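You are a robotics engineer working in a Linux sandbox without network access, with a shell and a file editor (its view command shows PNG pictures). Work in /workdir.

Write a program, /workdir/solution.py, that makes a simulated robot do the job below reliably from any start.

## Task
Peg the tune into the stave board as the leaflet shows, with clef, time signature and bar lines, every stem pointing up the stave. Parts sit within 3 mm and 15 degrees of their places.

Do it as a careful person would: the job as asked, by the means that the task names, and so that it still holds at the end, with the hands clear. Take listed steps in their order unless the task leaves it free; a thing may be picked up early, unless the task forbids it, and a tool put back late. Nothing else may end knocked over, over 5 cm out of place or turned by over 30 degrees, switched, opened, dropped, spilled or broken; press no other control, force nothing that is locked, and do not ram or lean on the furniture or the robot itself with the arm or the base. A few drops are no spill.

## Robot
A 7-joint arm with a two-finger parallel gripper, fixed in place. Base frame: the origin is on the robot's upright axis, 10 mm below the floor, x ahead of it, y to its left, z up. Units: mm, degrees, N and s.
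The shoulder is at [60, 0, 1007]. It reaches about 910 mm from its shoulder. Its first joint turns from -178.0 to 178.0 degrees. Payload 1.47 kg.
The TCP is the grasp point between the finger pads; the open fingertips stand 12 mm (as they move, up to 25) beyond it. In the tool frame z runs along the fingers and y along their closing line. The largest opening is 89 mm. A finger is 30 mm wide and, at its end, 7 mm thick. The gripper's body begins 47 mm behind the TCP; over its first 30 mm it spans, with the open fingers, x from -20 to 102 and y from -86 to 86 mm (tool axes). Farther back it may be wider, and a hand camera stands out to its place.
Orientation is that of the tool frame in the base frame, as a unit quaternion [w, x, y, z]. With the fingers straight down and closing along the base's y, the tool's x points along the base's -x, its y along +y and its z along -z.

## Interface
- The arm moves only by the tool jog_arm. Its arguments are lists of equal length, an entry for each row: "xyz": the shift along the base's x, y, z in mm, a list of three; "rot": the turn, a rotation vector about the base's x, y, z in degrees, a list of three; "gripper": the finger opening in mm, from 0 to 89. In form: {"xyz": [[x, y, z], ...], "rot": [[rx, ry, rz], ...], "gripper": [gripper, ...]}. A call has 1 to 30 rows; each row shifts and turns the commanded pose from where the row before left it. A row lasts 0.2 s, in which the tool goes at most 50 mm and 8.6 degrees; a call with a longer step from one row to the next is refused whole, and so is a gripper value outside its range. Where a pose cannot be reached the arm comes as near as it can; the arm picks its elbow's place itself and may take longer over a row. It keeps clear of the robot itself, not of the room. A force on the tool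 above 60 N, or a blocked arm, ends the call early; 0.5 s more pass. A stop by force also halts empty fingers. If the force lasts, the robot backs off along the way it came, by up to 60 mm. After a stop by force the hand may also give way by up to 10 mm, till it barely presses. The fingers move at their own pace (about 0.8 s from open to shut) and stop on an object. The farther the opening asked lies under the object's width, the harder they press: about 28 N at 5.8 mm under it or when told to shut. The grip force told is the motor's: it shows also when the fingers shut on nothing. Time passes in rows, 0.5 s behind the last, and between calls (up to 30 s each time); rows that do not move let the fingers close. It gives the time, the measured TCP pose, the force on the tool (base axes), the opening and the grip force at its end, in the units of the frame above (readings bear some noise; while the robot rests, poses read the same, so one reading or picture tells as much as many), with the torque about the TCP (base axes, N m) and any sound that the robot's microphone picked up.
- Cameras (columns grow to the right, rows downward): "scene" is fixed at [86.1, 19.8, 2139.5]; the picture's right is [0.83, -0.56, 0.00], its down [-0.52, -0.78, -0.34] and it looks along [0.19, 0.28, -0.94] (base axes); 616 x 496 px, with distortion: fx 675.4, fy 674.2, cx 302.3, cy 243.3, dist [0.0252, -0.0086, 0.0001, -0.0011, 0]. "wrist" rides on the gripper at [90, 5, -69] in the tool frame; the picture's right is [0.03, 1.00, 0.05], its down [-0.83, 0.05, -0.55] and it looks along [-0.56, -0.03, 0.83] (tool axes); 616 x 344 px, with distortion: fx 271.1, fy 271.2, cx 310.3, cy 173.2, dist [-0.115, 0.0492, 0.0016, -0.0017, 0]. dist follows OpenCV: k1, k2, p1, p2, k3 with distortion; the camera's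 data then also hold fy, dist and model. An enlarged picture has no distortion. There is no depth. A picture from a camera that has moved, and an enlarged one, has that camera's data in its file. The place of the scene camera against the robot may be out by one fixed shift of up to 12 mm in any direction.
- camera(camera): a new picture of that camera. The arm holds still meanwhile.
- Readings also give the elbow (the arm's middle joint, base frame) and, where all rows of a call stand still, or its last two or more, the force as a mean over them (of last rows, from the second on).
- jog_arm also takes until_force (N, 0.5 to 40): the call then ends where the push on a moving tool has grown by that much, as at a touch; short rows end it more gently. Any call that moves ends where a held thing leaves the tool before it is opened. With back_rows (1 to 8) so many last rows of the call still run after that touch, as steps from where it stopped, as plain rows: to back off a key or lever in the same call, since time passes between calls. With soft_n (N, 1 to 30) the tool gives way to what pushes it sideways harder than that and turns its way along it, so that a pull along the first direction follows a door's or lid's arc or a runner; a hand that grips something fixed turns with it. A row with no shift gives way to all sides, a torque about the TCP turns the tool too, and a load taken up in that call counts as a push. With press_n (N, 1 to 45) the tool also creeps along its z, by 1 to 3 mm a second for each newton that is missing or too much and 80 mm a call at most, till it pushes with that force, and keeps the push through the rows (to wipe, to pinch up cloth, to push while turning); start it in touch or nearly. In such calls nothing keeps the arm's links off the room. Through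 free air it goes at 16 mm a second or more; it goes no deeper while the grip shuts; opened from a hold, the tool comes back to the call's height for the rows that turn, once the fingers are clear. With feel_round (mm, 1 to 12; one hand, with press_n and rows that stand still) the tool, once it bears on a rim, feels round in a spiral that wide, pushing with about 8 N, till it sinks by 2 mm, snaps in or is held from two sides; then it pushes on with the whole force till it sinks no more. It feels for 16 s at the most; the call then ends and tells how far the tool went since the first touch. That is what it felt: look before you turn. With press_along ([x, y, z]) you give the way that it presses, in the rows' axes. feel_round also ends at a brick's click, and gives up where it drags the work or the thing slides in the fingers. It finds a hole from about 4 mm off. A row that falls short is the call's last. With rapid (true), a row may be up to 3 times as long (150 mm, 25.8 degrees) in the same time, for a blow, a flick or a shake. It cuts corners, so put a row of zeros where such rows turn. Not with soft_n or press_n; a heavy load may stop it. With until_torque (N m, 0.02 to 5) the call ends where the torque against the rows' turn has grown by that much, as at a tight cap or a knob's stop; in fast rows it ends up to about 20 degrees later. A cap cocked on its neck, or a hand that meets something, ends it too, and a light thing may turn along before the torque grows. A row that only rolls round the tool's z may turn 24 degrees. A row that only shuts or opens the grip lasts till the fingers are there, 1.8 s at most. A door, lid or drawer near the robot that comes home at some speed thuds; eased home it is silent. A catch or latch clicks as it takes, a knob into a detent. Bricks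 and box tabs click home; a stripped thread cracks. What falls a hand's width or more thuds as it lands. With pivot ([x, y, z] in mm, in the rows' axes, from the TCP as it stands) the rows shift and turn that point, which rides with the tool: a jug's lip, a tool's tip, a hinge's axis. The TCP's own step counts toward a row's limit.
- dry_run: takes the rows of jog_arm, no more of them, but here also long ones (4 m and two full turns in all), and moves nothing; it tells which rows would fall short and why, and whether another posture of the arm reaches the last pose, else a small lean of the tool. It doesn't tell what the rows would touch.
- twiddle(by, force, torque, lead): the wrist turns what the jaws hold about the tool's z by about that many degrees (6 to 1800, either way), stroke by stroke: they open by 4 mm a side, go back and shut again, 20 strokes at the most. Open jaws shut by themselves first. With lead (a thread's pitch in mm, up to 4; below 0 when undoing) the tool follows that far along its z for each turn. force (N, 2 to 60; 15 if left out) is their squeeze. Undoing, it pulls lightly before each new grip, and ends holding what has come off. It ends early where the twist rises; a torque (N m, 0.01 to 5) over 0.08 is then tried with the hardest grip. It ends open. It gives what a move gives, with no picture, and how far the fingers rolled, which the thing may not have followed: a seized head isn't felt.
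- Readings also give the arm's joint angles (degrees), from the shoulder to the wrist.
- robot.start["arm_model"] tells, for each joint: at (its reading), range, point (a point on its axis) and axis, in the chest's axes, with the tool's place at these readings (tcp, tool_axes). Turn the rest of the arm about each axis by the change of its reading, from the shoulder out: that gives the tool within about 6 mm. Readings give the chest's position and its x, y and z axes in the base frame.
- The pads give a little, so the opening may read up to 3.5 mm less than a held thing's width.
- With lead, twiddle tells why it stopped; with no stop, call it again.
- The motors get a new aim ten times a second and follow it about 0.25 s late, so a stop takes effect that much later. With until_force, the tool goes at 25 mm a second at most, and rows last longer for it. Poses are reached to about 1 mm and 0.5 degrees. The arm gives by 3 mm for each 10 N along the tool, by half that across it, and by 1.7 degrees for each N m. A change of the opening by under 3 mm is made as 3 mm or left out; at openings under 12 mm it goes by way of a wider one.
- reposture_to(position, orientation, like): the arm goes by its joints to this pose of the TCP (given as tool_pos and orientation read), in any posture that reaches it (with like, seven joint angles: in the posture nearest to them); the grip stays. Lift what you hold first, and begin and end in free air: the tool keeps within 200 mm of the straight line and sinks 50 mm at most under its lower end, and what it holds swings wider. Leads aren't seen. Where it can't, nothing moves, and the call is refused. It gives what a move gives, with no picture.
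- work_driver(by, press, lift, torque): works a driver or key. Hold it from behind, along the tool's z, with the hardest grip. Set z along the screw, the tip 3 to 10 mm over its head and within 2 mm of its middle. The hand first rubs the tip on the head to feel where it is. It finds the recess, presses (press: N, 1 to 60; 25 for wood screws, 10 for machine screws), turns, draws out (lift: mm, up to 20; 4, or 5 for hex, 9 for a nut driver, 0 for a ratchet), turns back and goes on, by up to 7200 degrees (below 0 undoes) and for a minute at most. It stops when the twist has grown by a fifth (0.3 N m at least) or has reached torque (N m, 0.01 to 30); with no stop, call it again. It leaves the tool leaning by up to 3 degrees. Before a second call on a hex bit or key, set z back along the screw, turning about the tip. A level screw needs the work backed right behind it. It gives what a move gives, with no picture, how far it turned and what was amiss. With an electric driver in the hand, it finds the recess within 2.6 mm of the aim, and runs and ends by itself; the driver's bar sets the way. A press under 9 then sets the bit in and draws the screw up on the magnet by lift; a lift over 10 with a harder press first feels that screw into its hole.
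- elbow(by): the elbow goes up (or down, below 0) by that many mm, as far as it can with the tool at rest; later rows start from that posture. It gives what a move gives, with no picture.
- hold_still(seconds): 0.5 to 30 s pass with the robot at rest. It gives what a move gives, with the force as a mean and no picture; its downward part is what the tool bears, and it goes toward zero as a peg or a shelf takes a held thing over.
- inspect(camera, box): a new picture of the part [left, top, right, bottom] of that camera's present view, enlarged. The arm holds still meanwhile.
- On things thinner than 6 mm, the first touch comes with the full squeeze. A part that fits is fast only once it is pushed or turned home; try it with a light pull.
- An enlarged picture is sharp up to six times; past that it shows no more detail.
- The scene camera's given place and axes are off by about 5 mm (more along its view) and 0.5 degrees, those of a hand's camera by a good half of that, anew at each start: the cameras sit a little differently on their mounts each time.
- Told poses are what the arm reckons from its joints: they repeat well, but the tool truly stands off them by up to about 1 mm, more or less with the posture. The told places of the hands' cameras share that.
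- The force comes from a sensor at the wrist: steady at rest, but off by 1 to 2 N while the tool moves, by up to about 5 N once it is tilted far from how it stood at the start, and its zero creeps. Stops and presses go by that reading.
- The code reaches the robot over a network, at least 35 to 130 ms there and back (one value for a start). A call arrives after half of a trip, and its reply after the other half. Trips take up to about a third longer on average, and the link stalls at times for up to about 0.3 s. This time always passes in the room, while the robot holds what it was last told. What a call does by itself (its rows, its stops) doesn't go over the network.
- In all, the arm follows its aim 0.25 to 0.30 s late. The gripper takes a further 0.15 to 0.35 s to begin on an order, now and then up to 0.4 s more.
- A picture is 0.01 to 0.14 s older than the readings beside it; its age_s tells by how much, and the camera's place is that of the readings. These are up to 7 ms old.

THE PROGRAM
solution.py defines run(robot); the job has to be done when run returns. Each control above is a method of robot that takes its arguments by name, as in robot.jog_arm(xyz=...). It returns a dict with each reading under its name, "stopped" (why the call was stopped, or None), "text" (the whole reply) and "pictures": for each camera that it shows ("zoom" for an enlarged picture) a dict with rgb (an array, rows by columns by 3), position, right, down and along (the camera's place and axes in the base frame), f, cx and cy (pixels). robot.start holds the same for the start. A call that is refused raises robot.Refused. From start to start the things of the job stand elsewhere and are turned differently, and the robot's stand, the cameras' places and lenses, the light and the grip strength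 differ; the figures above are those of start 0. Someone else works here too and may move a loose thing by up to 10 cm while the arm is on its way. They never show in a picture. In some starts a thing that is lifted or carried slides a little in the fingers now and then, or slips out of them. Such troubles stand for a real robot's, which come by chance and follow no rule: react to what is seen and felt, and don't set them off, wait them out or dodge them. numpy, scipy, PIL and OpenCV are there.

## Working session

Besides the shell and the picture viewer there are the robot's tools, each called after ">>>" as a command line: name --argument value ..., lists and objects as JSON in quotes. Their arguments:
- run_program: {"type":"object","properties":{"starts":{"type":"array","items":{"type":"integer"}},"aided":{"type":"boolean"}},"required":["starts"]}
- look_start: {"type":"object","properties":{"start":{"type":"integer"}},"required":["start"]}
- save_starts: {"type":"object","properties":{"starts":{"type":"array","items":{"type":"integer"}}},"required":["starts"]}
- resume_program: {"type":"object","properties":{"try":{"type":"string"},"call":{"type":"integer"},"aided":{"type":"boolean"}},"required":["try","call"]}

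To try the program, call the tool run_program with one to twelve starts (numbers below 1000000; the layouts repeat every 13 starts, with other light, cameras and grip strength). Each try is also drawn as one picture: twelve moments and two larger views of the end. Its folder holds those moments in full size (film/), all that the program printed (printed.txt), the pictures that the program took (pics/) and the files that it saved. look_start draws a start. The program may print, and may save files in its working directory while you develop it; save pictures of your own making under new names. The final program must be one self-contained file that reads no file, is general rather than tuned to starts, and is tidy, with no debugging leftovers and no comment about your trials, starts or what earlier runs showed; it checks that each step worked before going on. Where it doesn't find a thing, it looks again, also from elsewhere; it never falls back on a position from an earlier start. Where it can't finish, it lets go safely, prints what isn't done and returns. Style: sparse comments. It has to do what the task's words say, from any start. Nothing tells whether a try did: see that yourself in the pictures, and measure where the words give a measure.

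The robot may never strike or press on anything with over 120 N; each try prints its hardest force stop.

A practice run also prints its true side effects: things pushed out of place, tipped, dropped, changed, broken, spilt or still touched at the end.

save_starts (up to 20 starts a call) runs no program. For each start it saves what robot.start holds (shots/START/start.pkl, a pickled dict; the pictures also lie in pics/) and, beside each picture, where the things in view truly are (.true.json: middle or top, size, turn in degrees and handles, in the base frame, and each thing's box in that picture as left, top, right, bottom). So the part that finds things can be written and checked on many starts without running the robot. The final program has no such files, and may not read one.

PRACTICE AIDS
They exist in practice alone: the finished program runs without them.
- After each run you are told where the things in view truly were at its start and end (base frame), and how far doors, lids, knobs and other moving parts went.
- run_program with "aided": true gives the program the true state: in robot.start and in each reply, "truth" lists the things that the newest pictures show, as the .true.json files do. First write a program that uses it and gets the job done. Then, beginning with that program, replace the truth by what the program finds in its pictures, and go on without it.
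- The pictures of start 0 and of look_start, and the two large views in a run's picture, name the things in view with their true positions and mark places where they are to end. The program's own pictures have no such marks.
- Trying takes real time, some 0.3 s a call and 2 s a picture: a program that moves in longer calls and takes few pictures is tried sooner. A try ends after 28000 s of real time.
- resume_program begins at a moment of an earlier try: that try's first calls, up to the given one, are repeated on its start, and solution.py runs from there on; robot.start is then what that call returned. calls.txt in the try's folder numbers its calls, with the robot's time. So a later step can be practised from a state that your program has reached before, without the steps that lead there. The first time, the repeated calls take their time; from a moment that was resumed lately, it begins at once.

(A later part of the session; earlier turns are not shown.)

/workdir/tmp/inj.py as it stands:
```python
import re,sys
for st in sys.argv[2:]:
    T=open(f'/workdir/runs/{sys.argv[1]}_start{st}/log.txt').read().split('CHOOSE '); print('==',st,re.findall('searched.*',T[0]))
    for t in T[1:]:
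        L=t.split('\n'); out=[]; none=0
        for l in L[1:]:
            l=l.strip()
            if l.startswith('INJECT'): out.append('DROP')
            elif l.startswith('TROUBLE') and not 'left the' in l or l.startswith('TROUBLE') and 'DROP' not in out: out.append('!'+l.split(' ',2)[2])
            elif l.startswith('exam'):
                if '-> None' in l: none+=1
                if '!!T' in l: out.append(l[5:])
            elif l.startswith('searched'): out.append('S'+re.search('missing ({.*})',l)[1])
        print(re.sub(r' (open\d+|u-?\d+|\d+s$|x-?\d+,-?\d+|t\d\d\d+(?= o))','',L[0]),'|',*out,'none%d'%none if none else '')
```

```bash
cd /workdir && python3 tmp/inj.py 017 55 56 59 2>&1 | cut -c1-220 | head -120
```

```text
== 55 ['searched () {} missing {} t 419.9', "searched () {'thorough': True} missing {} t 419.9"]
#199 wh(-344,-93,-2) t1 y62 mv0 SEAT m10.3 w13.7 phi-69 0>0 sh0.0 | 
#241 ba(347,-11,-0) t1 y47 mv0 SEAT m10.3 w4.7 phi0 1>0 sh0.0 | !#244 the part has moved S{'bar': 1} none31
#532 ba(-270,-19,0) t0 y0 mv0 SEAT m10.4 w4.7 phi0 0>0 sh0.0 | !#535 the part has moved #783 [ 380 -106  -12] qu-0.03 --1.00 qu+0.03 --1.00 -> qu(381,-118,-10) t68 y0 u-179 !!T:cl [-12.5 -24.6   0.8] dt-52 18s S{'bar': 2
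== 56 ['searched () {} missing {} t 356.9', "searched () {'thorough': True} missing {} t 356.9"]
#170 wh(155,-223,-2) t0 y115 mv0 SEAT m10.3 w19.0 phi-159 0>0 sh0.0 | 
#187 ba(364,-20,0) t1 y149 mv0 SEAT m10.4 w5.0 phi180 0>0 sh0.0 | 
#204 qu(-92,-210,-1) t9 y5 mv0 SEAT m9.6 w14.6 phi110 -11>-4 sh0.0 | !#212 the part has left the fingers S{'quarter': 1} none20
#375 qu(290,-253,-20) t90 y-177 mv0 LAY m4.5 w25.9 phi-45 0>0 sh0.0 | 
#391 qu(-315,-201,1) t90 y-90 mv1 SEAT m6.1 w15.2 phi-90 -35>54 sh0.0 | 
#410 qu(114,-117,-11) t91 y-113 mv0 LAY m9.7 w14.8 phi100 10>10 sh0.0 | 
#425 qu(-315,-202,1) t92 y-90 mv1 SEAT m6.3 w14.8 phi-80 -37>54 sh0.0 | 
#459 qu(-185,-103,-2) t3 y176 mv0 SEAT m9.8 w14.6 phi-69 3>0 sh0.0 | 
#474 qu(-388,-187,-11) t90 y-149 mv0 LAY m9.7 w15.2 phi90 0>0 sh0.0 | 
#489 qu(-315,-202,0) t92 y-90 mv1 SEAT m6.0 w15.2 phi-90 -36>54 sh0.0 | 
#505 ba(-288,-20,0) t0 y0 mv0 SEAT m10.0 w5.0 phi0 10>9 sh0.0 | 
#520 ha(406,-13,-11) t16 y-118 mv0 SEAT m9.9 w14.6 phi110 11>-4 sh0.0 | 
#537 ba(-325,-20,0) t0 y0 mv0 SEAT m9.7 w5.0 phi0 15>14 sh0.0 | 
#554 qu(376,-180,-12) t90 y30 mv0 LAY m6.6 w18.0 phi-130 -8>5 sh0.0 | 
#575 qu(348,-182,1) t90 y-1 mv1 SEAT m6.8 w14.8 phi-80 -40>50 sh0.0 | 
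#591 qu(-270,-250,-21) t91 y164 mv0 LAY m4.2 w3.0 phi133 -4>0 sh0.0 | 
#613 qu(347,-181,1) t89 y0 mv1 SEAT m6.4 w14.8 phi-80 -40>50 sh0.0 | 
#631 qu(70,-259,-20) t89 y-146 mv0 LAY m0.3 w15.8 phi-100 -6>-8 sh0.0 | 
#646 qu(347,-150,0) t90 y-0 mv1 SEAT m4.6 w16.6 phi70 -30>59 sh0.0 | 
#662 qu(310,-189,-0) t1 y-1 mv2 SEAT m10.0 w14.6 phi-70 3>4 sh0.0 | 
#678 cl(309,-20,-1) t0 y-1 mv0 SEAT m9.9 w32.4 phi0 10>9 sh0.0 | 
#705 ti(-331,77,-3) t0 y-43 mv0 SEAT m6.4 w80.0 phi90 35>35 sh0.0 | 
#728 None None | 
#777 None None | S{'quarter': 1} none20
#933 None None | S{'quarter': 1} none19
#1099 None None | S{'quarter': 1} none21
#1261 None None | none5
== 59 ["searched () {} missing {'quarter': 2, 'bar': 2, 'half': 1, 'whole': 1} t 1080.1", "searched () {'thorough': True} missing {'bar': 1, 'half': 1} t 1935.8"]
#695 wh(-394,-52,-11) t2 y-161 mv0 SEAT m9.0 w17.7 phi-159 17>14 sh0.0 | 
#710 ba(-269,-19,-1) t0 y180 mv0 SEAT m9.9 w4.7 phi180 4>4 sh0.0 | 
#728 qu(377,-240,-18) t92 y-123 mv0 LAY m8.6 w14.2 phi90 1>0 sh0.0 | 
#743 qu(324,-177,1) t91 y1 mv1 SEAT m5.9 w14.2 phi-90 -31>59 sh0.0 | S{'bar': 1, 'half': 1} none25
#980 qu(-106,-220,-10) t91 y156 mv0 LAY m9.8 w13.8 phi-80 -6>-11 sh0.0 | 
#995 qu(324,-176,1) t90 y-1 mv1 SEAT m6.4 w14.2 phi-90 -34>54 sh0.0 | 
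#1033 qu(-117,-79,-11) t91 y83 mv0 LAY m8.6 w13.8 phi-80 -10>9 sh0.0 | 
```

```bash
cd /workdir && cat src/a_geom.py src/b_shapes.py
```

```text
"""Pegs the leaflet's tune into the stave board.

Work is done in the board frame: origin in the middle of the board's top, x along the stave, y up the stave.
Poses are 4x4 matrices, lengths are mm and angles degrees.
"""
import contextlib
import copy
import itertools
from collections import Counter

import cv2
import numpy as np
from scipy import ndimage
from scipy.optimize import least_squares, minimize
from scipy.spatial.transform import Rotation

# The kit's shape at nominal size. Its true size, place and height are measured at run time.
COLUMNS = [('clef', -240.5), ('time', -208.5), ('note', -172.5), ('note', -140.5), ('note', -108.5),
           ('note', -76.5), ('bar', -48.5), ('note', -20.5), ('note', 11.5), ('bar', 39.5), ('note', 67.5),
           ('note', 99.5), ('note', 131.5), ('note', 163.5), ('bar', 191.5), ('note', 219.5)]
PITCH_ROWS = np.arange(-55., 16, 10)
PAIR_ROWS = np.array([-25., 35])
DOTS = np.array([(x, y, 0) for kind, x in COLUMNS for y in (PITCH_ROWS if kind == 'note' else PAIR_ROWS)])
RACK_TOP, MAT_TOP, TABLE_TOP = -8.5, -20.5, -29.3
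RACK_HOLES = np.array([(62. * k, -190, RACK_TOP) for k in range(-5, 6)])
HOLDERS = np.array([(x, -20, RACK_TOP) for x in (-365, -325, -288, 310, 365)])
FURNITURE = [('rim', (-400, -240, TABLE_TOP), (400, 100, MAT_TOP - 0.8)),
             ('mat', (-397, -237, TABLE_TOP), (397, 97, MAT_TOP)),
             ('wood', (-350, -205, MAT_TOP), (350, -134.7, RACK_TOP)),
             *[('wood', (x - 12, -70, MAT_TOP), (x + 12, 30, RACK_TOP)) for x in HOLDERS[:, 0]],
             ('board', (-262, -75, MAT_TOP), (262, 75, 0))]

X, Y, Z = np.eye(3)
DOWN = np.diag([1., -1, -1])


class Trouble(Exception):
    """A step did not work."""


# ---------------------------------------------------------------- geometry

def rot(vector):
    return Rotation.from_rotvec(vector, degrees=True).as_matrix()


def rotvec(matrix):
    return Rotation.from_matrix(matrix).as_rotvec(degrees=True)


def norm(v):
    return np.linalg.norm(v, axis=-1)


def unit(v):
    return np.asarray(v) / np.maximum(norm(v), 1e-9)[..., None]


def heading(v):
    return np.degrees(np.arctan2(v[..., 1], v[..., 0]))


def wrap(angle, period=360):
    return (angle + period / 2) % period - period / 2


def direction(azimuth, zenith=90):
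    a, z = np.radians([azimuth, zenith])
    return np.array([np.cos(a) * np.sin(z), np.sin(a) * np.sin(z), np.cos(z)])


def angle_between(a, b):
    return np.degrees(np.arccos(np.clip((unit(a) * unit(b)).sum(-1), -1, 1)))


def frame(turn=np.eye(3), at=(0, 0, 0)):
    pose = np.zeros(np.broadcast_shapes(np.shape(turn)[:-2], np.shape(at)[:-1]) + (4, 4))
    pose[..., :3, :3], pose[..., :3, 3], pose[..., 3, 3] = turn, at, 1
    return pose


def shifted(pose, by):
    return frame(pose[..., :3, :3], pose[..., :3, 3] + by)


def inverse(pose):
    return np.linalg.inv(pose)


def apply(pose, points):
    if pose.ndim == 2:
        return points @ pose[:3, :3].T + pose[:3, 3]
    return points @ pose[:, :3, :3].transpose(0, 2, 1) + pose[:, None, :3, 3]


def spans(boxes):
    """Turns boxes given by two corners into boxes given by a centre and three half edges."""
    low, high = np.split(np.asarray(boxes, float), 2, -2)
    return np.concatenate([(low + high) / 2, (high - low) / 2 * np.eye(3)], -2)


def placed(pose, boxes):
    boxes = boxes @ np.swapaxes(pose[..., None, :3, :3], -1, -2)
    boxes[..., 0, :] += pose[..., None, :3, 3]
    return boxes


def clearance(bodies, shifts, obstacles, enough):
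    """The gap, up to `enough`, between the obstacles and each body of boxes at each of its shifts."""
    gaps = np.full(shifts.shape[:2], enough, np.float32)
    low, high = shifts.min(1, keepdims=True), shifts.max(1, keepdims=True)
    centres, extents = bodies[:, :, 0] + (low + high) / 2, np.abs(bodies[:, :, 1:]).sum(2) + (high - low) / 2
    first, second = np.triu_indices(6, 1)
    for obstacle in obstacles:
        apart = (np.abs(centres - obstacle[0]) - extents - np.abs(obstacle[1:]).sum(0)).max(2)
        for box in np.flatnonzero((apart < enough).any(0)):
            near = np.flatnonzero(apart[:, box] < enough)
            edges = np.concatenate([bodies[near, box, 1:], np.broadcast_to(obstacle[1:], (len(near), 3, 3))], 1)
            axes = unit(np.cross(edges[:, first], edges[:, second]) + 1e-6 * Z).astype(np.float32)
            offsets = (shifts[near] + bodies[near, box, :1] - obstacle[0]).astype(np.float32)
            radii = np.abs(axes @ edges.transpose(0, 2, 1)).sum(2, keepdims=True, dtype=np.float32)
            gaps[near] = np.minimum(gaps[near], (np.abs(axes @ offsets.transpose(0, 2, 1)) - radii).max(1))
    return gaps


def grid(xs, ys, z):
    x, y = np.meshgrid(xs, ys)
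    return np.stack([x, y, z + 0. * x], -1)


def blur(image, sigma):
    return cv2.GaussianBlur(np.asarray(image, np.float32), (0, 0), sigma)


def disc(radius):
    return cv2.getStructuringElement(cv2.MORPH_ELLIPSE, (2 * int(radius) + 1,) * 2)


def sample(image, pixels):
    """Interpolates an image at an array of pixel positions of any shape."""
    flat = np.nan_to_num(pixels.reshape(-1, 2)).clip(-9, 9999).astype(np.float32)
    padded = np.concatenate([flat, np.zeros((-len(flat) % 512 or 512, 2), np.float32)]).reshape(-1, 512, 2)
    values = cv2.remap(image, padded, None, cv2.INTER_LINEAR, borderMode=cv2.BORDER_REPLICATE)
    return values.reshape((-1,) + image.shape[2:])[:len(flat)].reshape(pixels.shape[:-1] + image.shape[2:])


def correlation(a, b):
    a, b = a - a.mean(), b - b.mean()
    return float((a * b).sum() / np.sqrt((a * a).sum() * (b * b).sum() + 1e-9))


class View:
    """A picture with its camera; `world` is the working frame and `mount` the camera's mounting error."""

    def __init__(self, picture, world=np.eye(4), mount=np.eye(4)):
        self.rgb = np.asarray(picture['rgb'], np.float32)
        self.size = np.array(self.rgb.shape[1::-1])
        axes = np.column_stack([picture[key] for key in ('right', 'down', 'along')])
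        self.told = frame(rot(rotvec(axes)), picture['position'])
        self.pose = inverse(world) @ self.told @ mount
        self.focal = np.array([picture['f'], picture.get('fy', picture['f'])])
        self.centre = np.array([picture['cx'], picture['cy']])
        self.dist = picture.get('dist')
        self.clear = np.ones(self.rgb.shape[:2], np.uint8)
        self.log = np.log(self.rgb + 10)
        self.grey = self.log.mean(2)

    @property
    def eye(self):
        return self.pose[:3, 3]

    def project(self, points):
        local = (points - self.eye) @ self.pose[:3, :3]
        xy = local[..., :2] / np.maximum(local[..., 2:], 1)
        if self.dist is not None:
            k1, k2, p1, p2, k3 = self.dist
            x, y = xy[..., 0], xy[..., 1]
            r = np.minimum(x * x + y * y, 3)
            radial = 1 + r * (k1 + r * (k2 + r * k3))
            xy = np.stack([x * radial + 2 * p1 * x * y + p2 * (r + 2 * x * x),
                           y * radial + 2 * p2 * x * y + p1 * (r + 2 * y * y)], -1)
        return xy * self.focal + self.centre

    def rays(self, pixels):
        xy = (np.asarray(pixels, float) - self.centre) / self.focal
        if self.dist is not None:
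            xy = cv2.undistortPoints(xy.reshape(-1, 1, 2), np.eye(3), np.array(self.dist)).reshape(xy.shape)
        return np.concatenate([xy, np.ones_like(xy[..., :1])], -1) @ self.pose[:3, :3].T

    def on_level(self, pixels, z):
        rays = self.rays(pixels)
        return self.eye + rays * ((z - self.eye[2]) / np.minimum(rays[..., 2:], -0.05))

    def shows(self, pixels, margin=2):
        inside = ((pixels >= margin) & (pixels <= self.size - 1 - margin)).all(-1)
        return inside & (sample(self.clear, pixels) > 0)

    def without(self, bodies):
        """A copy of the view in which convex bodies, given by their corners, are masked out."""
        view = copy.copy(self)
        view.clear = self.clear.copy()
        for corners in bodies:
            if ((corners - self.eye) @ self.pose[:3, 2]).min() > 1:
                outline = cv2.convexHull(self.project(corners).clip(-2e4, 2e4).astype(np.int32))
                cv2.fillConvexPoly(view.clear, outline, 0)
        return view


# ---------------------------------------------------------------- the parts' shapes

PEG, PEG_RADIUS = 10., 2.8
HEAD_RADII, HEAD_SLANT, HEAD_HEIGHT = np.array([9.5, 7.3]), 20., 15.9
RING_DEPTH, HOLLOW_RADII = 2.4, np.array([7.2, 4.7])
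STEM = ((6.1, 0, 0), (9.1, 48, 3))
BLOCKS = {'clef': (32.4, 110, 14), 'time': (22, 80, 14), 'bar': (5, 81.6, 16)}
FOUR = np.array([(0.6, 2.7), (0.6, 7.9), (-8.7, 7.9), (-8.7, 13), (-2.8, 34.2), (6.8, 34.2), (6.8, 12.8), (8.6, 12.8),
                 (8.6, 7.9), (6.8, 7.9), (6.8, 2.7)])
TREBLE = np.array([(-3.4, -54), (-9, -48.8), (-8.8, -43.2), (-5.6, -40.6), (-1.4, -43), (0.2, -40.4), (0, -35),
                   (-5, -34.4), (-9.4, -32.2), (-13.4, -28), (-16, -23), (-16, -15), (-12, -4.2), (-4.4, 8.4),
                   (-5.8, 28.2), (-4.2, 42.6), (0.2, 52.6), (3.4, 54.4), (6.4, 52.4), (10.2, 45.8), (11.9, 33),
                   (8.6, 18), (3.4, 7.6), (4.6, -8.6), (10, -12), (13.4, -18.2), (13.8, -21.8), (11.6, -28.4),
                   (7.2, -32.6), (7.6, -40.4), (4.8, -50.6)])
GLYPHS = {'time': [FOUR, FOUR - (0, 36.6)], 'clef': [TREBLE]}
BEVEL = 0.2
STEMMED, RINGED = ('quarter', 'half'), ('half', 'whole')
NOTES = STEMMED + ('whole',)
UNIT_BOX = np.array([(-0.5, -0.5, 0), (0.5, 0.5, 1)])


def edge_points(lines):
    """Points along lines given as (start, run, one face, other face), each with its line's direction and faces."""
    return np.array([(start + run * (k + 0.5) / count, unit(run), one, other) for start, run, one, other in lines
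                     for count in [max(round(norm(run) / 2.2), 1)] for k in range(count)]).reshape(-1, 4, 3)


class Prism:
    """A convex upright prism, with points along its edges and on its faces."""

    def __init__(self, outline, bottom, top, tone):
        self.tone = tone
        corners = np.column_stack([outline, np.zeros(len(outline))])
        sides = np.roll(corners, -1, 0) - corners
        outward = unit(np.cross(sides, Z))
        self.vertices = np.concatenate([corners + bottom * Z, corners + top * Z])
        self.normals = np.concatenate([outward, [-Z, Z]])
        self.offsets = np.concatenate([(outward * corners).sum(1), [-bottom, top]])
        lines = []
        for corner, side, face, previous in zip(corners, sides, outward, np.roll(outward, 1, 0)):
            lines += [(corner + bottom * Z, side, face, -Z), (corner + top * Z, side, face, Z),
                      (corner + bottom * Z, (top - bottom) * Z, face, previous)]
        self.edges = edge_points(lines)

    def blocks(self, points, eye):
        """Whether the prism lies between the points and the eye."""
        room = self.offsets - 0.15 - points @ self.normals.T
        rate = (eye - points) @ self.normals.T
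        crossing = room / np.where(np.abs(rate) < 1e-9, 1e-9, rate)
        return np.where(rate < 0, crossing, 0).max(1) < np.where(rate >= 0, crossing, 1).min(1)


def oval(radii, centre=(0, 0), slant=0, count=24):
    angles = np.arange(count) * 2 * np.pi / count
    return np.column_stack([np.cos(angles), np.sin(angles)]) * radii @ rot(slant * Z)[:2, :2].T + centre


def cuboid(low, high, tone):
    return Prism([(low[0], low[1]), (high[0], low[1]), (high[0], high[1]), (low[0], high[1])], low[2], high[2], tone)


class Shape:
    """A part: z up, y along its stem or its length, the origin in the middle of the face that carries the pegs."""

    def __init__(self, kind, scale):
        self.kind, self.scale = kind, scale
        if kind in NOTES:
            self.size = np.array([*2 * HEAD_RADII, HEAD_HEIGHT]) * scale
            self.pegs = np.zeros((1, 3))
            self.solids = [Prism(oval(HEAD_RADII * scale, slant=HEAD_SLANT), 0, self.size[2],
                                 'black' if kind == 'quarter' else 'white')]
            steps = np.array([(1, 0.4, 1), (0.78, 0.78, 1), (0.4, 1, 1)]) * self.size
            self.body = placed(frame(rot(HEAD_SLANT * Z)), spans(steps[:, None] * UNIT_BOX))
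            if kind in STEMMED:
                self.solids.append(cuboid(*np.array(STEM) * scale, 'black'))
        else:
            self.size = np.array(BLOCKS[kind]) * scale
            self.pegs = np.outer(PAIR_ROWS - PAIR_ROWS.mean(), Y) * scale
            self.solids = [cuboid(*self.size * UNIT_BOX, 'black' if kind == 'bar' else 'white')]
            self.body = spans([self.size * UNIT_BOX])
        self.peg_length = PEG * scale
        self.solids += [Prism(oval(PEG_RADIUS * scale, peg[:2], count=12), -self.peg_length, 0, 'wood')
                        for peg in self.pegs]
        self.limbs = spans([(solid.vertices.min(0), solid.vertices.max(0)) for solid in self.solids[1:]])
        self.boxes = np.concatenate([self.body, self.limbs])
        self.middle = self.size[2] / 2 * Z
        self.vertices = np.concatenate([solid.vertices for solid in self.solids])
        edges = [solid.edges for solid in self.solids] + [self.painted_edges()]
        self.points, self.tangents, *self.faces = np.concatenate(edges).transpose(1, 0, 2)
        self.owner = np.repeat(np.arange(len(edges)), [len(group) for group in edges])
        self.painted, self.owner = self.owner == len(self.solids), self.owner % len(self.solids)
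        self.sharp = (self.faces[0] * self.faces[1]).sum(1) < 0.5
        # A bar's long edges look like the furniture's, so its ends and pegs tell more.
        self.telling = (kind != 'bar') | (self.owner > 0) | (np.abs(self.tangents[:, 1]) < 0.5)
        self.points = self.points - BEVEL * sum(self.faces) * self.sharp[:, None]

    def head_oval(self, radii, depth):
        """Points round the head, `depth` under its top."""
        return np.insert(oval(radii, slant=HEAD_SLANT), 2, HEAD_HEIGHT - depth, 1) * self.scale

    def painted_edges(self):
        """The borders of a block's print, or of the black ring that caps a white note."""
        loops = [(np.insert(glyph * self.scale, 2, self.size[2], 1), True) for glyph in GLYPHS.get(self.kind, [])]
        if self.kind in RINGED:
            loops = [(self.head_oval(HOLLOW_RADII, 0), True), (self.head_oval(HEAD_RADII, RING_DEPTH), False)]
        return edge_points((corner, side, *[Z if on_top else unit(np.cross(side, Z))] * 2)
                           for loop, on_top in loops for corner, side in zip(loop, np.roll(loop, -1, 0) - loop))

    def outline(self, eyes):
        """Which edge points stand out, and which lie on a mere crease, for eyes in the part's frame."""
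        one, other = [(eyes @ face.T - (self.points * face).sum(1)) / norm(eyes)[..., None] for face in self.faces]
        return (one * other < 0) | (one > 0.2) & self.painted, (one > 0) & (other > 0) & self.sharp

    def resting_turns(self, unusual=False):
        """The ways in which the part may lie."""
        def turns(step, pitches, rolls, full=360):
            angles = [(yaw, pitch, roll) for pitch in pitches for roll in rolls
                      for yaw in np.arange(0, full, step / max(np.cos(np.radians(pitch)), 0.4))]
            return Rotation.from_euler('ZXY', angles, degrees=True).as_matrix()

        if self.kind == 'whole':
            return np.concatenate([turns(15, [0], [0, 180], 180), turns(10, [0], [60, 90, 110]),
                                   turns(10, [0], [60, 90, 110]) @ rot(70 * Z)])
        if self.kind in BLOCKS:
            rolls = range(0, 360, 20) if unusual else (0, -25, 25, -90, 90, 180)
            return turns(4, (-16, -8, 0, 8, 16), rolls, 360 if self.kind in GLYPHS else 180)
        if unusual:
            return turns(5, range(-45, 80, 8), (-150, -120, -60, -30, 0, 30, 60, 120, 150, 180))
        return np.concatenate([turns(5, range(-35, 90, 6), (-93, 93)), turns(5, (-18, -11, -4, 3), (0, -12, 12)),
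                               turns(5, (-10, 0, 10), [180])])


class Furniture:
    """The table and the kit's fixed boards at their true size."""

    def __init__(self, scale):
        table = ((-2000, -2000, -500), (2000, 2000, TABLE_TOP))
        self.corners = np.array([table] + [box for _, *box in FURNITURE]) * scale
        self.boxes = spans(self.corners)
        self.seats = np.array([*HOLDERS, *((x, PAIR_ROWS.mean(), 0) for kind, x in COLUMNS if kind != 'note')]) * scale
        self.holes = np.concatenate([DOTS, RACK_HOLES, *(HOLDERS + y * Y for y in PAIR_ROWS - PAIR_ROWS.mean())]) * scale

    def distance(self, points):
        """Signed distance from points to the furniture, with its holes taken as filled."""
        out = np.maximum(self.corners[:, 0] - points[:, None], points[:, None] - self.corners[:, 1])
        return out.max(2).min(1)

    def floor(self, point):
        below = ((self.corners[:, 0] < point) & (point < self.corners[:, 1]))[:, :2].all(1)
        return self.corners[below, 1, 2].max()

    def hides(self, points, eye):
        crossings = (self.corners - points[:, None, None]) / (eye - points + 1e-9)[:, None, None]
        enters, leaves = crossings.min(2).max(2), crossings.max(2).min(2)
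        return ((enters < leaves) & (enters > 0)).any(1)

    def pegged(self, shape, pose):
        """Which edge points of a part belong to a peg that stands in a hole."""
        tips = apply(pose, shape.pegs - shape.peg_length * Z)
        offsets = tips[:, None] - self.holes
        inside = ((norm(offsets[..., :2]) < 3) & (offsets[..., 2] < 0)).any(1) & (pose[2, 2] > 0.8)
        return np.concatenate([np.zeros(len(shape.solids) - len(tips), bool), inside])[shape.owner]

    def gap(self, shape, pose):
        return self.distance(apply(pose, shape.points[~self.pegged(shape, pose)])).min()
```

```bash
cd /workdir && cat src/c_fit.py src/c_leaflet.py src/c_tray.py
```

```text
# ---------------------------------------------------------------- fitting parts to pictures

class Edges:
    """The colour gradients of a view, and the scale of their noise."""

    def __init__(self, view):
        self.view = view
        smooth = blur(view.log, 0.9)
        self.dx, self.dy = (cv2.Scharr(smooth, -1, *order, scale=1 / 32) for order in ((1, 0), (0, 1)))
        size = np.sqrt((self.dx ** 2 + self.dy ** 2).mean(2))
        floor = cv2.resize(ndimage.percentile_filter(size[::4, ::4], 35, 15), tuple(view.size))
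        self.noise = np.clip(3.5 * floor, 0.006, 0.03) ** 2
        self.sorted = {}

    def across(self, pixels, normals):
        """Squared gradient along the normals, and how surely there is an edge of that direction."""
        dx, dy = sample(self.dx, pixels), sample(self.dy, pixels)
        power = ((dx * normals[..., :1] + dy * normals[..., 1:]) ** 2).mean(-1)
        whole = (dx ** 2 + dy ** 2).mean(-1) + 1e-12
        return power, power / (power + sample(self.noise, pixels)) * (power / whole) ** 4

    def by_direction(self, near, cell, half, bins):
        """Coarse maps of the edges of each direction, on a plane through `near` that faces the camera."""
        view = self.view
        if tuple(near) not in self.sorted:
            ahead = unit(near - view.eye)
            right = unit(np.cross(view.pose[:3, 1], ahead))
            axes = np.array([right, np.cross(ahead, right)])
            fine = (np.arange(-3 * half, 3 * half + 3) - 1) * cell / 3
            pixels = view.project(near + grid(fine, fine, 0)[..., :2] @ axes)
            known = view.shows(pixels)
            maps = []
            for angle in np.arange(bins) * 180 / bins:
                along = unit(view.project(near + direction(angle)[:2] @ axes) - view.project(near))
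                belief = np.full(known.shape, 0.2, np.float32)
                belief[known] = self.across(pixels[known], (along[::-1] * (1, -1)).astype(np.float32))[1]
                maps.append(blur(cv2.dilate(blur(belief, 0.8), disc(2)), 1.8)[1::3, 1::3] * 255)
            self.sorted[tuple(near)] = ahead, axes, np.array(maps, np.uint8)
        return self.sorted[tuple(near)]


def visible_edges(shape, pose, view, furniture):
    """Indices and weights of the edge points that the view shows."""
    eye = apply(inverse(pose), view.eye)
    outline, crease = shape.outline(eye)
    index = np.flatnonzero(outline | crease)
    points = apply(pose, shape.points[index])
    seen = view.shows(view.project(points))
    for number, solid in enumerate(shape.solids):
        seen &= ~solid.blocks(shape.points[index], eye) | (shape.owner[index] == number)
    sunk = furniture.distance(points) < 0
    seen &= ~np.where(sunk, furniture.pegged(shape, pose)[index], furniture.hides(points, view.eye))
    return index[seen], np.where(outline[index[seen]], 1, 0.3)


def edge_misses(shape, pose, edges, index, reach):
    """For edge points: the signed distance in mm to the picture's edge, the belief in it, and its direction."""
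    view = edges.view
    points = apply(pose, shape.points[index])
    outward = unit(np.cross(shape.tangents[index] @ pose[:3, :3].T, points - view.eye))
    pixels = view.project(points)
    along = unit(view.project(points + 0.1 * shape.tangents[index] @ pose[:3, :3].T) - pixels)
    normals = along[:, ::-1] * (1, -1)
    gain = ((view.project(points + outward) - pixels) * normals).sum(1)
    step = 0.7 / np.abs(gain).mean()
    count = int(2.2 * reach / step) + 2
    offsets = np.arange(-count, count + 1) * step
    power, belief = edges.across(pixels[:, None] + np.outer(gain, offsets)[..., None] * normals[:, None],
                                 normals[:, None])
    before, here, after = np.sqrt([power[:, :-2], power[:, 1:-1], power[:, 2:]])
    place = offsets[1:-1] + step * 0.5 * (before - after) / np.minimum(before + after - 2 * here, -1e-9)
    belief = belief[:, 1:-1] * ((here >= before) & (here > after))
    best = (belief * here ** 0.3 * np.exp(-0.5 * (offsets[1:-1] / reach) ** 2)).argmax(1)
    rows = np.arange(len(index))
    return np.clip(place[rows, best], -9, 9), belief[rows, best], outward


def refine_pose(shape, pose, pictures, furniture, reaches=(2.5, 2, 1.5, 1, 1, 0.7, 0.5, 0.4), prior=None):
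    """Pulls the part's edges onto the pictures'. A prior is a pose with a 6x6 stiffness (shift, turn)."""
    for reach in reaches:
        middle = apply(pose, shape.middle)
        normal, pull = np.diag([0.1] * 3 + [10.] * 3), np.zeros(6)
        for edges in pictures:
            index, weight = visible_edges(shape, pose, edges.view, furniture)
            if len(index) < 5:
                continue
            miss, belief, outward = edge_misses(shape, pose, edges, index, reach)
            weight = weight * belief / (1 + (miss / reach) ** 2) ** 2
            effect = np.hstack([outward, np.cross(apply(pose, shape.points[index]) - middle, outward)])
            normal += effect.T * weight @ effect
            pull += effect.T @ (weight * miss)
        points = apply(pose, shape.points[~furniture.pegged(shape, pose)])
        depths = -furniture.distance(points) - 0.6
        points, depths = points[depths > 0], depths[depths > 0]
        outward = unit(np.stack([furniture.distance(points + 0.1 * axis) - furniture.distance(points)
                                 for axis in (X, Y, Z)], 1))
        effect = np.hstack([outward, np.cross(points - middle, outward)])
        normal += effect.T @ effect
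        pull += effect.T @ np.minimum(depths, 2)
        if prior is not None:
            expected, stiffness = prior
            normal += stiffness
            pull += stiffness @ np.concatenate([apply(expected, shape.middle) - middle,
                                                np.radians(rotvec(expected[:3, :3] @ pose[:3, :3].T))])
        step = np.linalg.solve(normal, pull)
        turn = rot(np.degrees(step[3:]))
        pose = frame(turn, middle + step[:3] - turn @ middle) @ pose
    return pose


def agreement(shape, pose, pictures, furniture, chosen=None):
    """The share of the outline, or of chosen points of it, that the pictures confirm, and its length per picture."""
    hits = total = 1e-9
    for edges in pictures:
        index, weight = visible_edges(shape, pose, edges.view, furniture)
        weight = weight * (chosen is None or chosen[index])
        if len(index) >= 5:
            miss, belief, _ = edge_misses(shape, pose, edges, index, 0.4)
            hits += (weight * belief * np.exp(-0.5 * (miss / 0.45) ** 2)).sum()
            total += weight.sum()
    return hits / (total + 3), total / len(pictures)


def overlaps(shape, turns, places, edges, near):
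    """How well the outline lies on the picture's edges, for each turn at each place."""
    cell, bins, half, taken = 1.25, 12, 96, 56
    ahead, axes, maps = edges.by_direction(near, cell, half, bins)
    spots = np.round((places - near) @ axes.T / cell).astype(int)
    low, extent = spots.min(0), np.ptp(spots, axis=0) + 1
    outline = shape.outline((edges.view.eye - near) @ turns + shape.middle)[0]
    order = np.argsort(np.random.default_rng(0).random(len(shape.points)) / (1 + 2 * shape.telling) - outline, 1)
    order = np.take_along_axis(order, np.arange(taken) % outline.sum(1)[:, None], 1)
    offsets = (shape.points[order] - shape.middle) @ turns.transpose(0, 2, 1)
    flat = offsets @ axes.T / (1 + offsets @ ahead / norm(near - edges.view.eye))[..., None]
    corner = np.clip(np.round(flat / cell).astype(int) + half + low, 0, 2 * half + 1 - extent)
    slope = heading(shape.tangents[order] @ turns.transpose(0, 2, 1) @ axes.T)
    windows = np.lib.stride_tricks.sliding_window_view(maps, extent[::-1], (1, 2))
    sums = windows[np.round(slope * bins / 180).astype(int) % bins, corner[..., 1], corner[..., 0]]
    return sums.sum(1, dtype=np.uint16)[:, spots[:, 1] - low[1], spots[:, 0] - low[0]]


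def rough_poses(shape, pictures, near, spread, furniture, unusual, count):
    """Searches all resting turns and all places round `near` for the best overlaps of outline and edges."""
    turns = shape.resting_turns(unusual)
    step, highest = (1.6, 15) if spread < 15 else (2.5, 24)
    across = np.arange(-spread, spread + 0.1, step)
    places = np.concatenate([grid(across, across, z).reshape(-1, 3) for z in np.arange(-14, highest, 2.8)])
    places = near + places[norm(places[:, :2]) <= spread + 1]
    poses, best = [], []
    for batch in np.array_split(turns, len(turns) // 64 + 1):
        scores = sum(overlaps(shape, batch, places, edges, near) for edges in pictures)
        poses.append(frame(batch, places[scores.argmax(1)] - batch @ shape.middle))
        best.append(scores.max(1))
    poses = np.concatenate(poses)[np.argsort(~np.concatenate(best))[:600]]
    depths = -furniture.distance(apply(poses, shape.solids[0].vertices).reshape(-1, 3)).reshape(len(poses), -1)
    poses = poses[np.argsort(depths.max(1) > 5, kind='stable')]
    marks = apply(poses, shape.vertices[::7])
    chosen = []
    while len(poses) and len(chosen) < count:
        chosen.append(poses[0])
        other = norm(marks - marks[0]).max(1) > 9
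        poses, marks = poses[other], marks[other]
    return chosen


def fit_part(shape, pictures, near, spread, furniture, unusual=False):
    """The best pose of the part near a place: (evidence, agreement, pose)."""
    def rated(pose):
        share, length = agreement(shape, pose, pictures, furniture)
        if not shape.telling.all():
            share = np.sqrt(share * agreement(shape, pose, pictures, furniture, shape.telling)[0])
        gap = furniture.gap(shape, pose)
        share -= 0.08 * max(-gap - 1.3, 0) + 0.03 * max(gap - 2, 0)
        return (share - 0.45) * length, share, pose

    starts = rough_poses(shape, pictures, near, spread, furniture, unusual, 18 if shape.kind == 'bar' else 8)
    if shape.kind in BLOCKS:
        starts += [frame(rot(yaw * Z), seat) for seat in furniture.seats if norm(seat - near) < 20 for yaw in (0, 180)]
    tries = [rated(refine_pose(shape, pose, pictures, furniture, (2, 1.5, 1, 0.7))) for pose in starts]
    poses = [pose for _, _, pose in sorted(tries, key=lambda fit: -fit[0])[:3]]
    poses += [poses[0] @ frame(rot(180 * Z))] * (shape.kind in GLYPHS)
    return max((rated(refine_pose(shape, pose, pictures, furniture)) for pose in poses), key=lambda fit: fit[0])


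def track_part(shape, guesses, view, furniture):
    """The part's pose in one picture, near the first guess or else near one of the others: (agreement, pose)."""
    pictures, results = [Edges(view)], []
    for guess in guesses:
        pose = refine_pose(shape, guess, pictures, furniture, prior=(guess, np.diag([0.3] * 3 + [100] * 3)))
        share, length = agreement(shape, pose, pictures, furniture)
        results.append(((share - 0.45) * length, share - 0.04 * bool(results), pose))
        if results[0][1] > 0.48:
            break
    return max(results, key=lambda result: result[0])[1:]


def ring_contrast(shape, pose, pictures):
    """How much lighter a note's head is than the place of a white note's ring."""
    middle = (HEAD_RADII + HOLLOW_RADII) / 2
    white = np.concatenate([shape.head_oval(0.6 * HOLLOW_RADII, 0), shape.head_oval(HEAD_RADII, 2.5 * RING_DEPTH)])
    black = np.concatenate([shape.head_oval(middle, 0), shape.head_oval(HEAD_RADII, RING_DEPTH / 2)])
    faces = np.where(white[:, 2:] > black[:, 2:] - 0.1, Z, unit(black * (1, 1, 0)))
    steps = [[0]]
    for view in (edges.view for edges in pictures):
        pixels = view.project(apply(pose, np.array([white, black])))
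        seen = view.shows(pixels).all(0) & (faces @ unit(apply(inverse(pose), view.eye)) > 0.35)
        steps.append(np.subtract(*sample(view.grey, pixels))[seen])
    return np.median(np.concatenate(steps))


# ---------------------------------------------------------------- reading the leaflet

LEAFLET_FOOT, LEAFLET_SLOPE = (0, 133, TABLE_TOP), 60
BEATS = {'quarter': 1, 'half': 2, 'whole': 4}


def leaflet_points(yaw, xs, ys):
    return apply(frame(rot(yaw * Z) @ rot(LEAFLET_SLOPE * X), LEAFLET_FOOT), grid(xs, ys, 0))


def find_staves(page):
    """How clear the two best staves of a straightened page are, their line spacing and their lowest lines' rows."""
    ridges = np.clip(np.minimum(np.roll(page, 4, 0), np.roll(page, -4, 0)) - page - 0.03, 0, 0.2)
    profile = np.sqrt(ndimage.gaussian_filter1d(ridges.mean(1), 0.8))
    rows, best = np.arange(len(profile)), (-1, 0, [])
    for spacing in np.arange(14, 25, 0.25):
        comb = np.interp(rows + np.arange(9)[:, None] * spacing / 2, rows, profile)
        scores = comb[::2].mean(0) + comb[::2].min(0) - 2 * comb[1::2].mean(0)
        first = scores.argmax()
        second = np.where(np.abs(rows - first) > 5.5 * spacing, scores, -1).argmax()
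        best = max(best, (scores[first] + scores[second], spacing, sorted([first, second], reverse=True)))
    return best


def read_leaflet(view):
    """The tune as (kind, pitch row) for each note, or None unless it fills the board's bars."""
    pages = [blur(sample(view.log[..., 0], view.project(leaflet_points(yaw, np.arange(-330, 330), np.arange(330)))),
                  0.7) for yaw in np.arange(-20, 20.1, 0.5)]
    (_, spacing, staves), page = max(((find_staves(page), page) for page in pages), key=lambda pair: pair[0])
    ink = cv2.morphologyEx(page, cv2.MORPH_BLACKHAT, disc(spacing))
    thick = cv2.morphologyEx(ink, cv2.MORPH_OPEN, disc(2))
    ring = oval(np.array([0.53, 0.37]) * spacing, slant=HEAD_SLANT)
    heads = []
    for number, lowest in enumerate(staves):
        centres = grid(np.arange(page.shape[1]), lowest + (PITCH_ROWS + 35) / 20 * spacing, 0)[..., None, :2]
        rim = np.percentile(sample(cv2.dilate(ink, disc(1)), centres + ring), 15, axis=-1)
        above = grid(np.linspace(-0.5, 0.25, 5), np.linspace(0.8, 2.4, 9), 0)[..., :2].reshape(-1, 2) * spacing
        scores = (rim - np.median(sample(ink, centres + 1.7 * ring), -1)
                  - 3 * sample(thick, centres + above).mean(-1))
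        for _ in range(12):
            row, column = np.unravel_index(scores.argmax(), scores.shape)
            centre, dark = centres[row, column], rim[row, column]
            filled = sample(ink, centre + 0.35 * ring).min() > 0.55 * dark
            beside = grid(np.linspace(0.3, 0.8, 11), np.linspace(0.7, 2.2, 12), 0)[..., :2] * spacing
            stem = np.percentile(sample(ink, centre + beside).max(1), 25) > 0.22 * dark
            heads.append((scores[row, column], number, column, 'quarter' if filled else 'half' if stem else 'whole',
                          int(row)))
            scores[:, max(column - int(1.4 * spacing), 0):column + int(1.4 * spacing)] = -1
    bars = np.cumsum([kind == 'bar' for kind, _ in COLUMNS])[[kind == 'note' for kind, _ in COLUMNS]]
    heads.sort(reverse=True)
    tune = [head[3:] for head in sorted(heads[:len(bars)], key=lambda head: head[1:3])]
    clear = heads[len(bars) - 1][0] > max(1.5 * heads[len(bars)][0], 0.15)
    return tune if clear and (np.bincount(bars, [BEATS[kind] for kind, _ in tune]) == 4).all() else None


# ---------------------------------------------------------------- finding the board

def tray_sketch(step):
    """Points of the tray seen from above, with the brightness and the redness that they should have."""
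    points = grid(np.arange(-420, 421, step), np.arange(-255, 116, step), TABLE_TOP)
    tones = np.full(points.shape[:2] + (2,), (0.5, 0.6), np.float32)
    for name, low, high in FURNITURE[1:]:
        inside = ((points[..., :2] > low[:2]) & (points[..., :2] < high[:2])).all(-1)
        tones[inside] = {'mat': (0, 0), 'wood': (0.65, 0.9), 'board': (1, 0.2)}[name]
        points[inside, 2] = high[2]
    return points, tones


def match_tray(view, drops):
    """Best board pose in the base frame for a tray of nominal size at one of these depths under the camera."""
    step = 10.
    points, tones = tray_sketch(step)
    redness = view.log[..., 0] - view.log[..., 2]
    feature = np.dstack([view.grey, 1.5 * redness])
    feature -= feature.mean((0, 1))
    feature = blur(feature, 0.4 * step * view.focal[0] / np.mean(drops))
    best = (-1,)
    for drop in drops:
        middle = view.on_level(view.centre, view.eye[2] - drop)
        span = np.arange(-900, 901, step)
        pixels = view.project(middle + grid(span, span, RACK_TOP))
        plan = sample(feature, pixels) * view.shows(pixels)[..., None]
        pivot = (len(span) - 1) / 2
        for yaw in range(0, 360, 3):
            turned = cv2.warpAffine(plan, cv2.getRotationMatrix2D((pivot, pivot), yaw, 1), plan.shape[:2])
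            scores = cv2.matchTemplate(turned, tones, cv2.TM_CCOEFF)
            scores *= np.abs(cv2.matchTemplate(turned, tones, cv2.TM_CCOEFF_NORMED))
            _, score, _, (column, row) = cv2.minMaxLoc(scores)
            if score > best[0]:
                offset = (np.array([span[column], span[row], 0]) - points[0, 0]) * (1, 1, 0)
                best = (score, *(middle + rot(yaw * Z) @ offset), yaw)

    def misfit(p):
        pixels = view.project(apply(frame(rot(p[3] * Z), p[:3]), points))
        seen = view.shows(pixels)
        if seen.mean() < 0.4:
            return 0
        found, wanted = sample(feature, pixels)[seen], tones[seen]
        return -correlation(found - found.mean(0), wanted - wanted.mean(0))

    simplex = np.array(best[1:]) + np.vstack([np.zeros(4), np.diag([8, 8, 20, 2])])
    result = minimize(misfit, simplex[0], method='Nelder-Mead',
                      options={'initial_simplex': simplex, 'xatol': 0.2, 'fatol': 1e-4})
    return frame(rot(result.x[3] * Z), result.x[:3]), -result.fun


def find_dots(view, scale, reach):
    """Indices and pixels of the board's holes in a view whose pose is right to within `reach`."""
    step = 0.4
    xs, ys = np.arange(-280, 280, step), np.arange(-90, 70, step)
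    pixels = view.project(grid(xs, ys, 0) * scale)
    radius = np.hypot(*np.mgrid[-12:13, -12:13]) * step
    kernel = np.clip((radius - 3) / 0.6 + 0.5, 0, 1).astype(np.float32)
    plan = cv2.copyMakeBorder(sample(view.grey, pixels), 12, 12, 12, 12, cv2.BORDER_REPLICATE)
    strength = cv2.matchTemplate(plan, kernel, cv2.TM_CCOEFF)
    likeness = cv2.matchTemplate(plan, kernel, cv2.TM_CCOEFF_NORMED)
    usable = cv2.erode(view.shows(pixels).astype(np.uint8), disc(13), borderValue=0) > 0
    rows, columns = np.nonzero((strength == cv2.dilate(strength, disc(8))) & (likeness > 0.62)
                               & (strength > 35) & usable)
    if len(rows) < 8:
        return np.zeros(0, int), np.zeros((0, 2))

    def peak(before, after):
        return 0.5 * (before - after) / np.minimum(before + after - 2 * strength[rows, columns], -1e-6)

    found = np.column_stack([xs[columns] + step * peak(strength[rows, columns - 1], strength[rows, columns + 1]),
                             ys[rows] + step * peak(strength[rows - 1, columns], strength[rows + 1, columns]),
                             0. * rows])
    offsets = found[:, None] - DOTS
    near = offsets[norm(offsets) < reach]
    if not len(near):
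        return np.zeros(0, int), np.zeros((0, 2))
    shift = near[np.exp(-norm(near[:, None] - near) ** 2 / 12).sum(1).argmax()]
    which, dots = np.nonzero(norm(offsets - shift) < 3.5)
    return dots, view.project(found[which] * scale)


def adjust_board(views, sightings, world, scale):
    """Fits the board's pose, the kit's size and the camera's mounting error to the holes seen."""
    def unpack(p):
        return world @ frame(rot(p[3] * Z), p[:3]), scale * (1 + p[4] / 100), frame(rot(p[8:11]), p[5:8])

    def residuals(p):
        new_world, new_scale, new_mount = unpack(p)
        slack = p[11:].reshape(-1, 3)
        out = []
        for view, (dots, pixels), play in zip(views, sightings, slack):
            view.pose = shifted(inverse(new_world) @ view.told @ new_mount, play)
            out.append((view.project(DOTS[dots] * new_scale) - pixels).ravel() / 0.3)
        return np.concatenate(out + [slack.ravel() / 0.25, p[5:11] / np.repeat([3, 0.4], 3), p[4:5] / 3])

    result = least_squares(residuals, np.zeros(11 + 3 * len(views)), loss='soft_l1', f_scale=2)
    world, scale, mount = unpack(result.x)
    for view in views:
        view.pose = inverse(world) @ view.told @ mount
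    return world, scale, mount, 0.3 * np.median(np.abs(result.fun))


def top_view(view, points):
    pixels = view.project(points)
    return np.where(view.shows(pixels)[..., None], sample(blur(view.log, 1.2), pixels), np.nan)


def backgrounds(plan, earlier):
    """What a top view would show without parts: an earlier one, or else the run of its rows and its columns."""
    if earlier is not None:
        earlier = earlier + np.nanmedian(plan - earlier, (0, 1))
        yield from (np.roll(earlier, shift, (0, 1)) for shift in ((0, 0), (0, 1), (1, 0), (0, -1), (-1, 0)))
        return
    for axis in (0, 1):
        padded = np.pad(plan, [(24 * (axis == k),) * 2 for k in range(3)], constant_values=np.nan)
        around = np.sort(np.lib.stride_tricks.sliding_window_view(padded, 49, axis)[..., ::2])
        yield np.take_along_axis(around, np.isfinite(around).sum(-1, keepdims=True) // 2, -1)[..., 0]


def find_blobs(pairs, scale):
    """Places where something may lie, with scores, from views each paired with an earlier view or with None."""
    points = grid(np.arange(-640., 640, 2), np.arange(-340., 150, 2), MAT_TOP + 8)
    points[(np.abs(points) < np.array(FURNITURE[-1][2]) * scale)[..., :2].all(-1), 2] = 7
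    maps = np.full((len(pairs) + 2,) + points.shape[:2], -1, np.float32)
    for (view, earlier), scores in zip(pairs, maps):
        for window in ndimage.find_objects(view.shows(view.project(points)).astype(int)):
            plan = top_view(view, points[window])
            odd = np.min([np.abs(plan - background).mean(2)
                          for background in backgrounds(plan, earlier and top_view(earlier, points[window]))], 0)
            level = cv2.dilate(blur(np.clip((np.nan_to_num(odd) - 0.15 * bool(earlier)) / 0.45, 0, 1), 2.5), disc(2))
            scores[window] = np.where(np.isfinite(odd), level, -1)
    second, best = np.sort(maps, 0)[-2:]
    scores = blur(np.where(second < 0, 0.6 * best, np.sqrt(np.abs(best * second))).clip(0), 1.5)
    scores -= 0.15 * (points[..., 1] < -275 * scale)
    peaks = (scores == cv2.dilate(scores, disc(8))) & (scores > 0.08)
    order = np.argsort(-scores[peaks])
    return points[peaks][order], scores[peaks][order]
```

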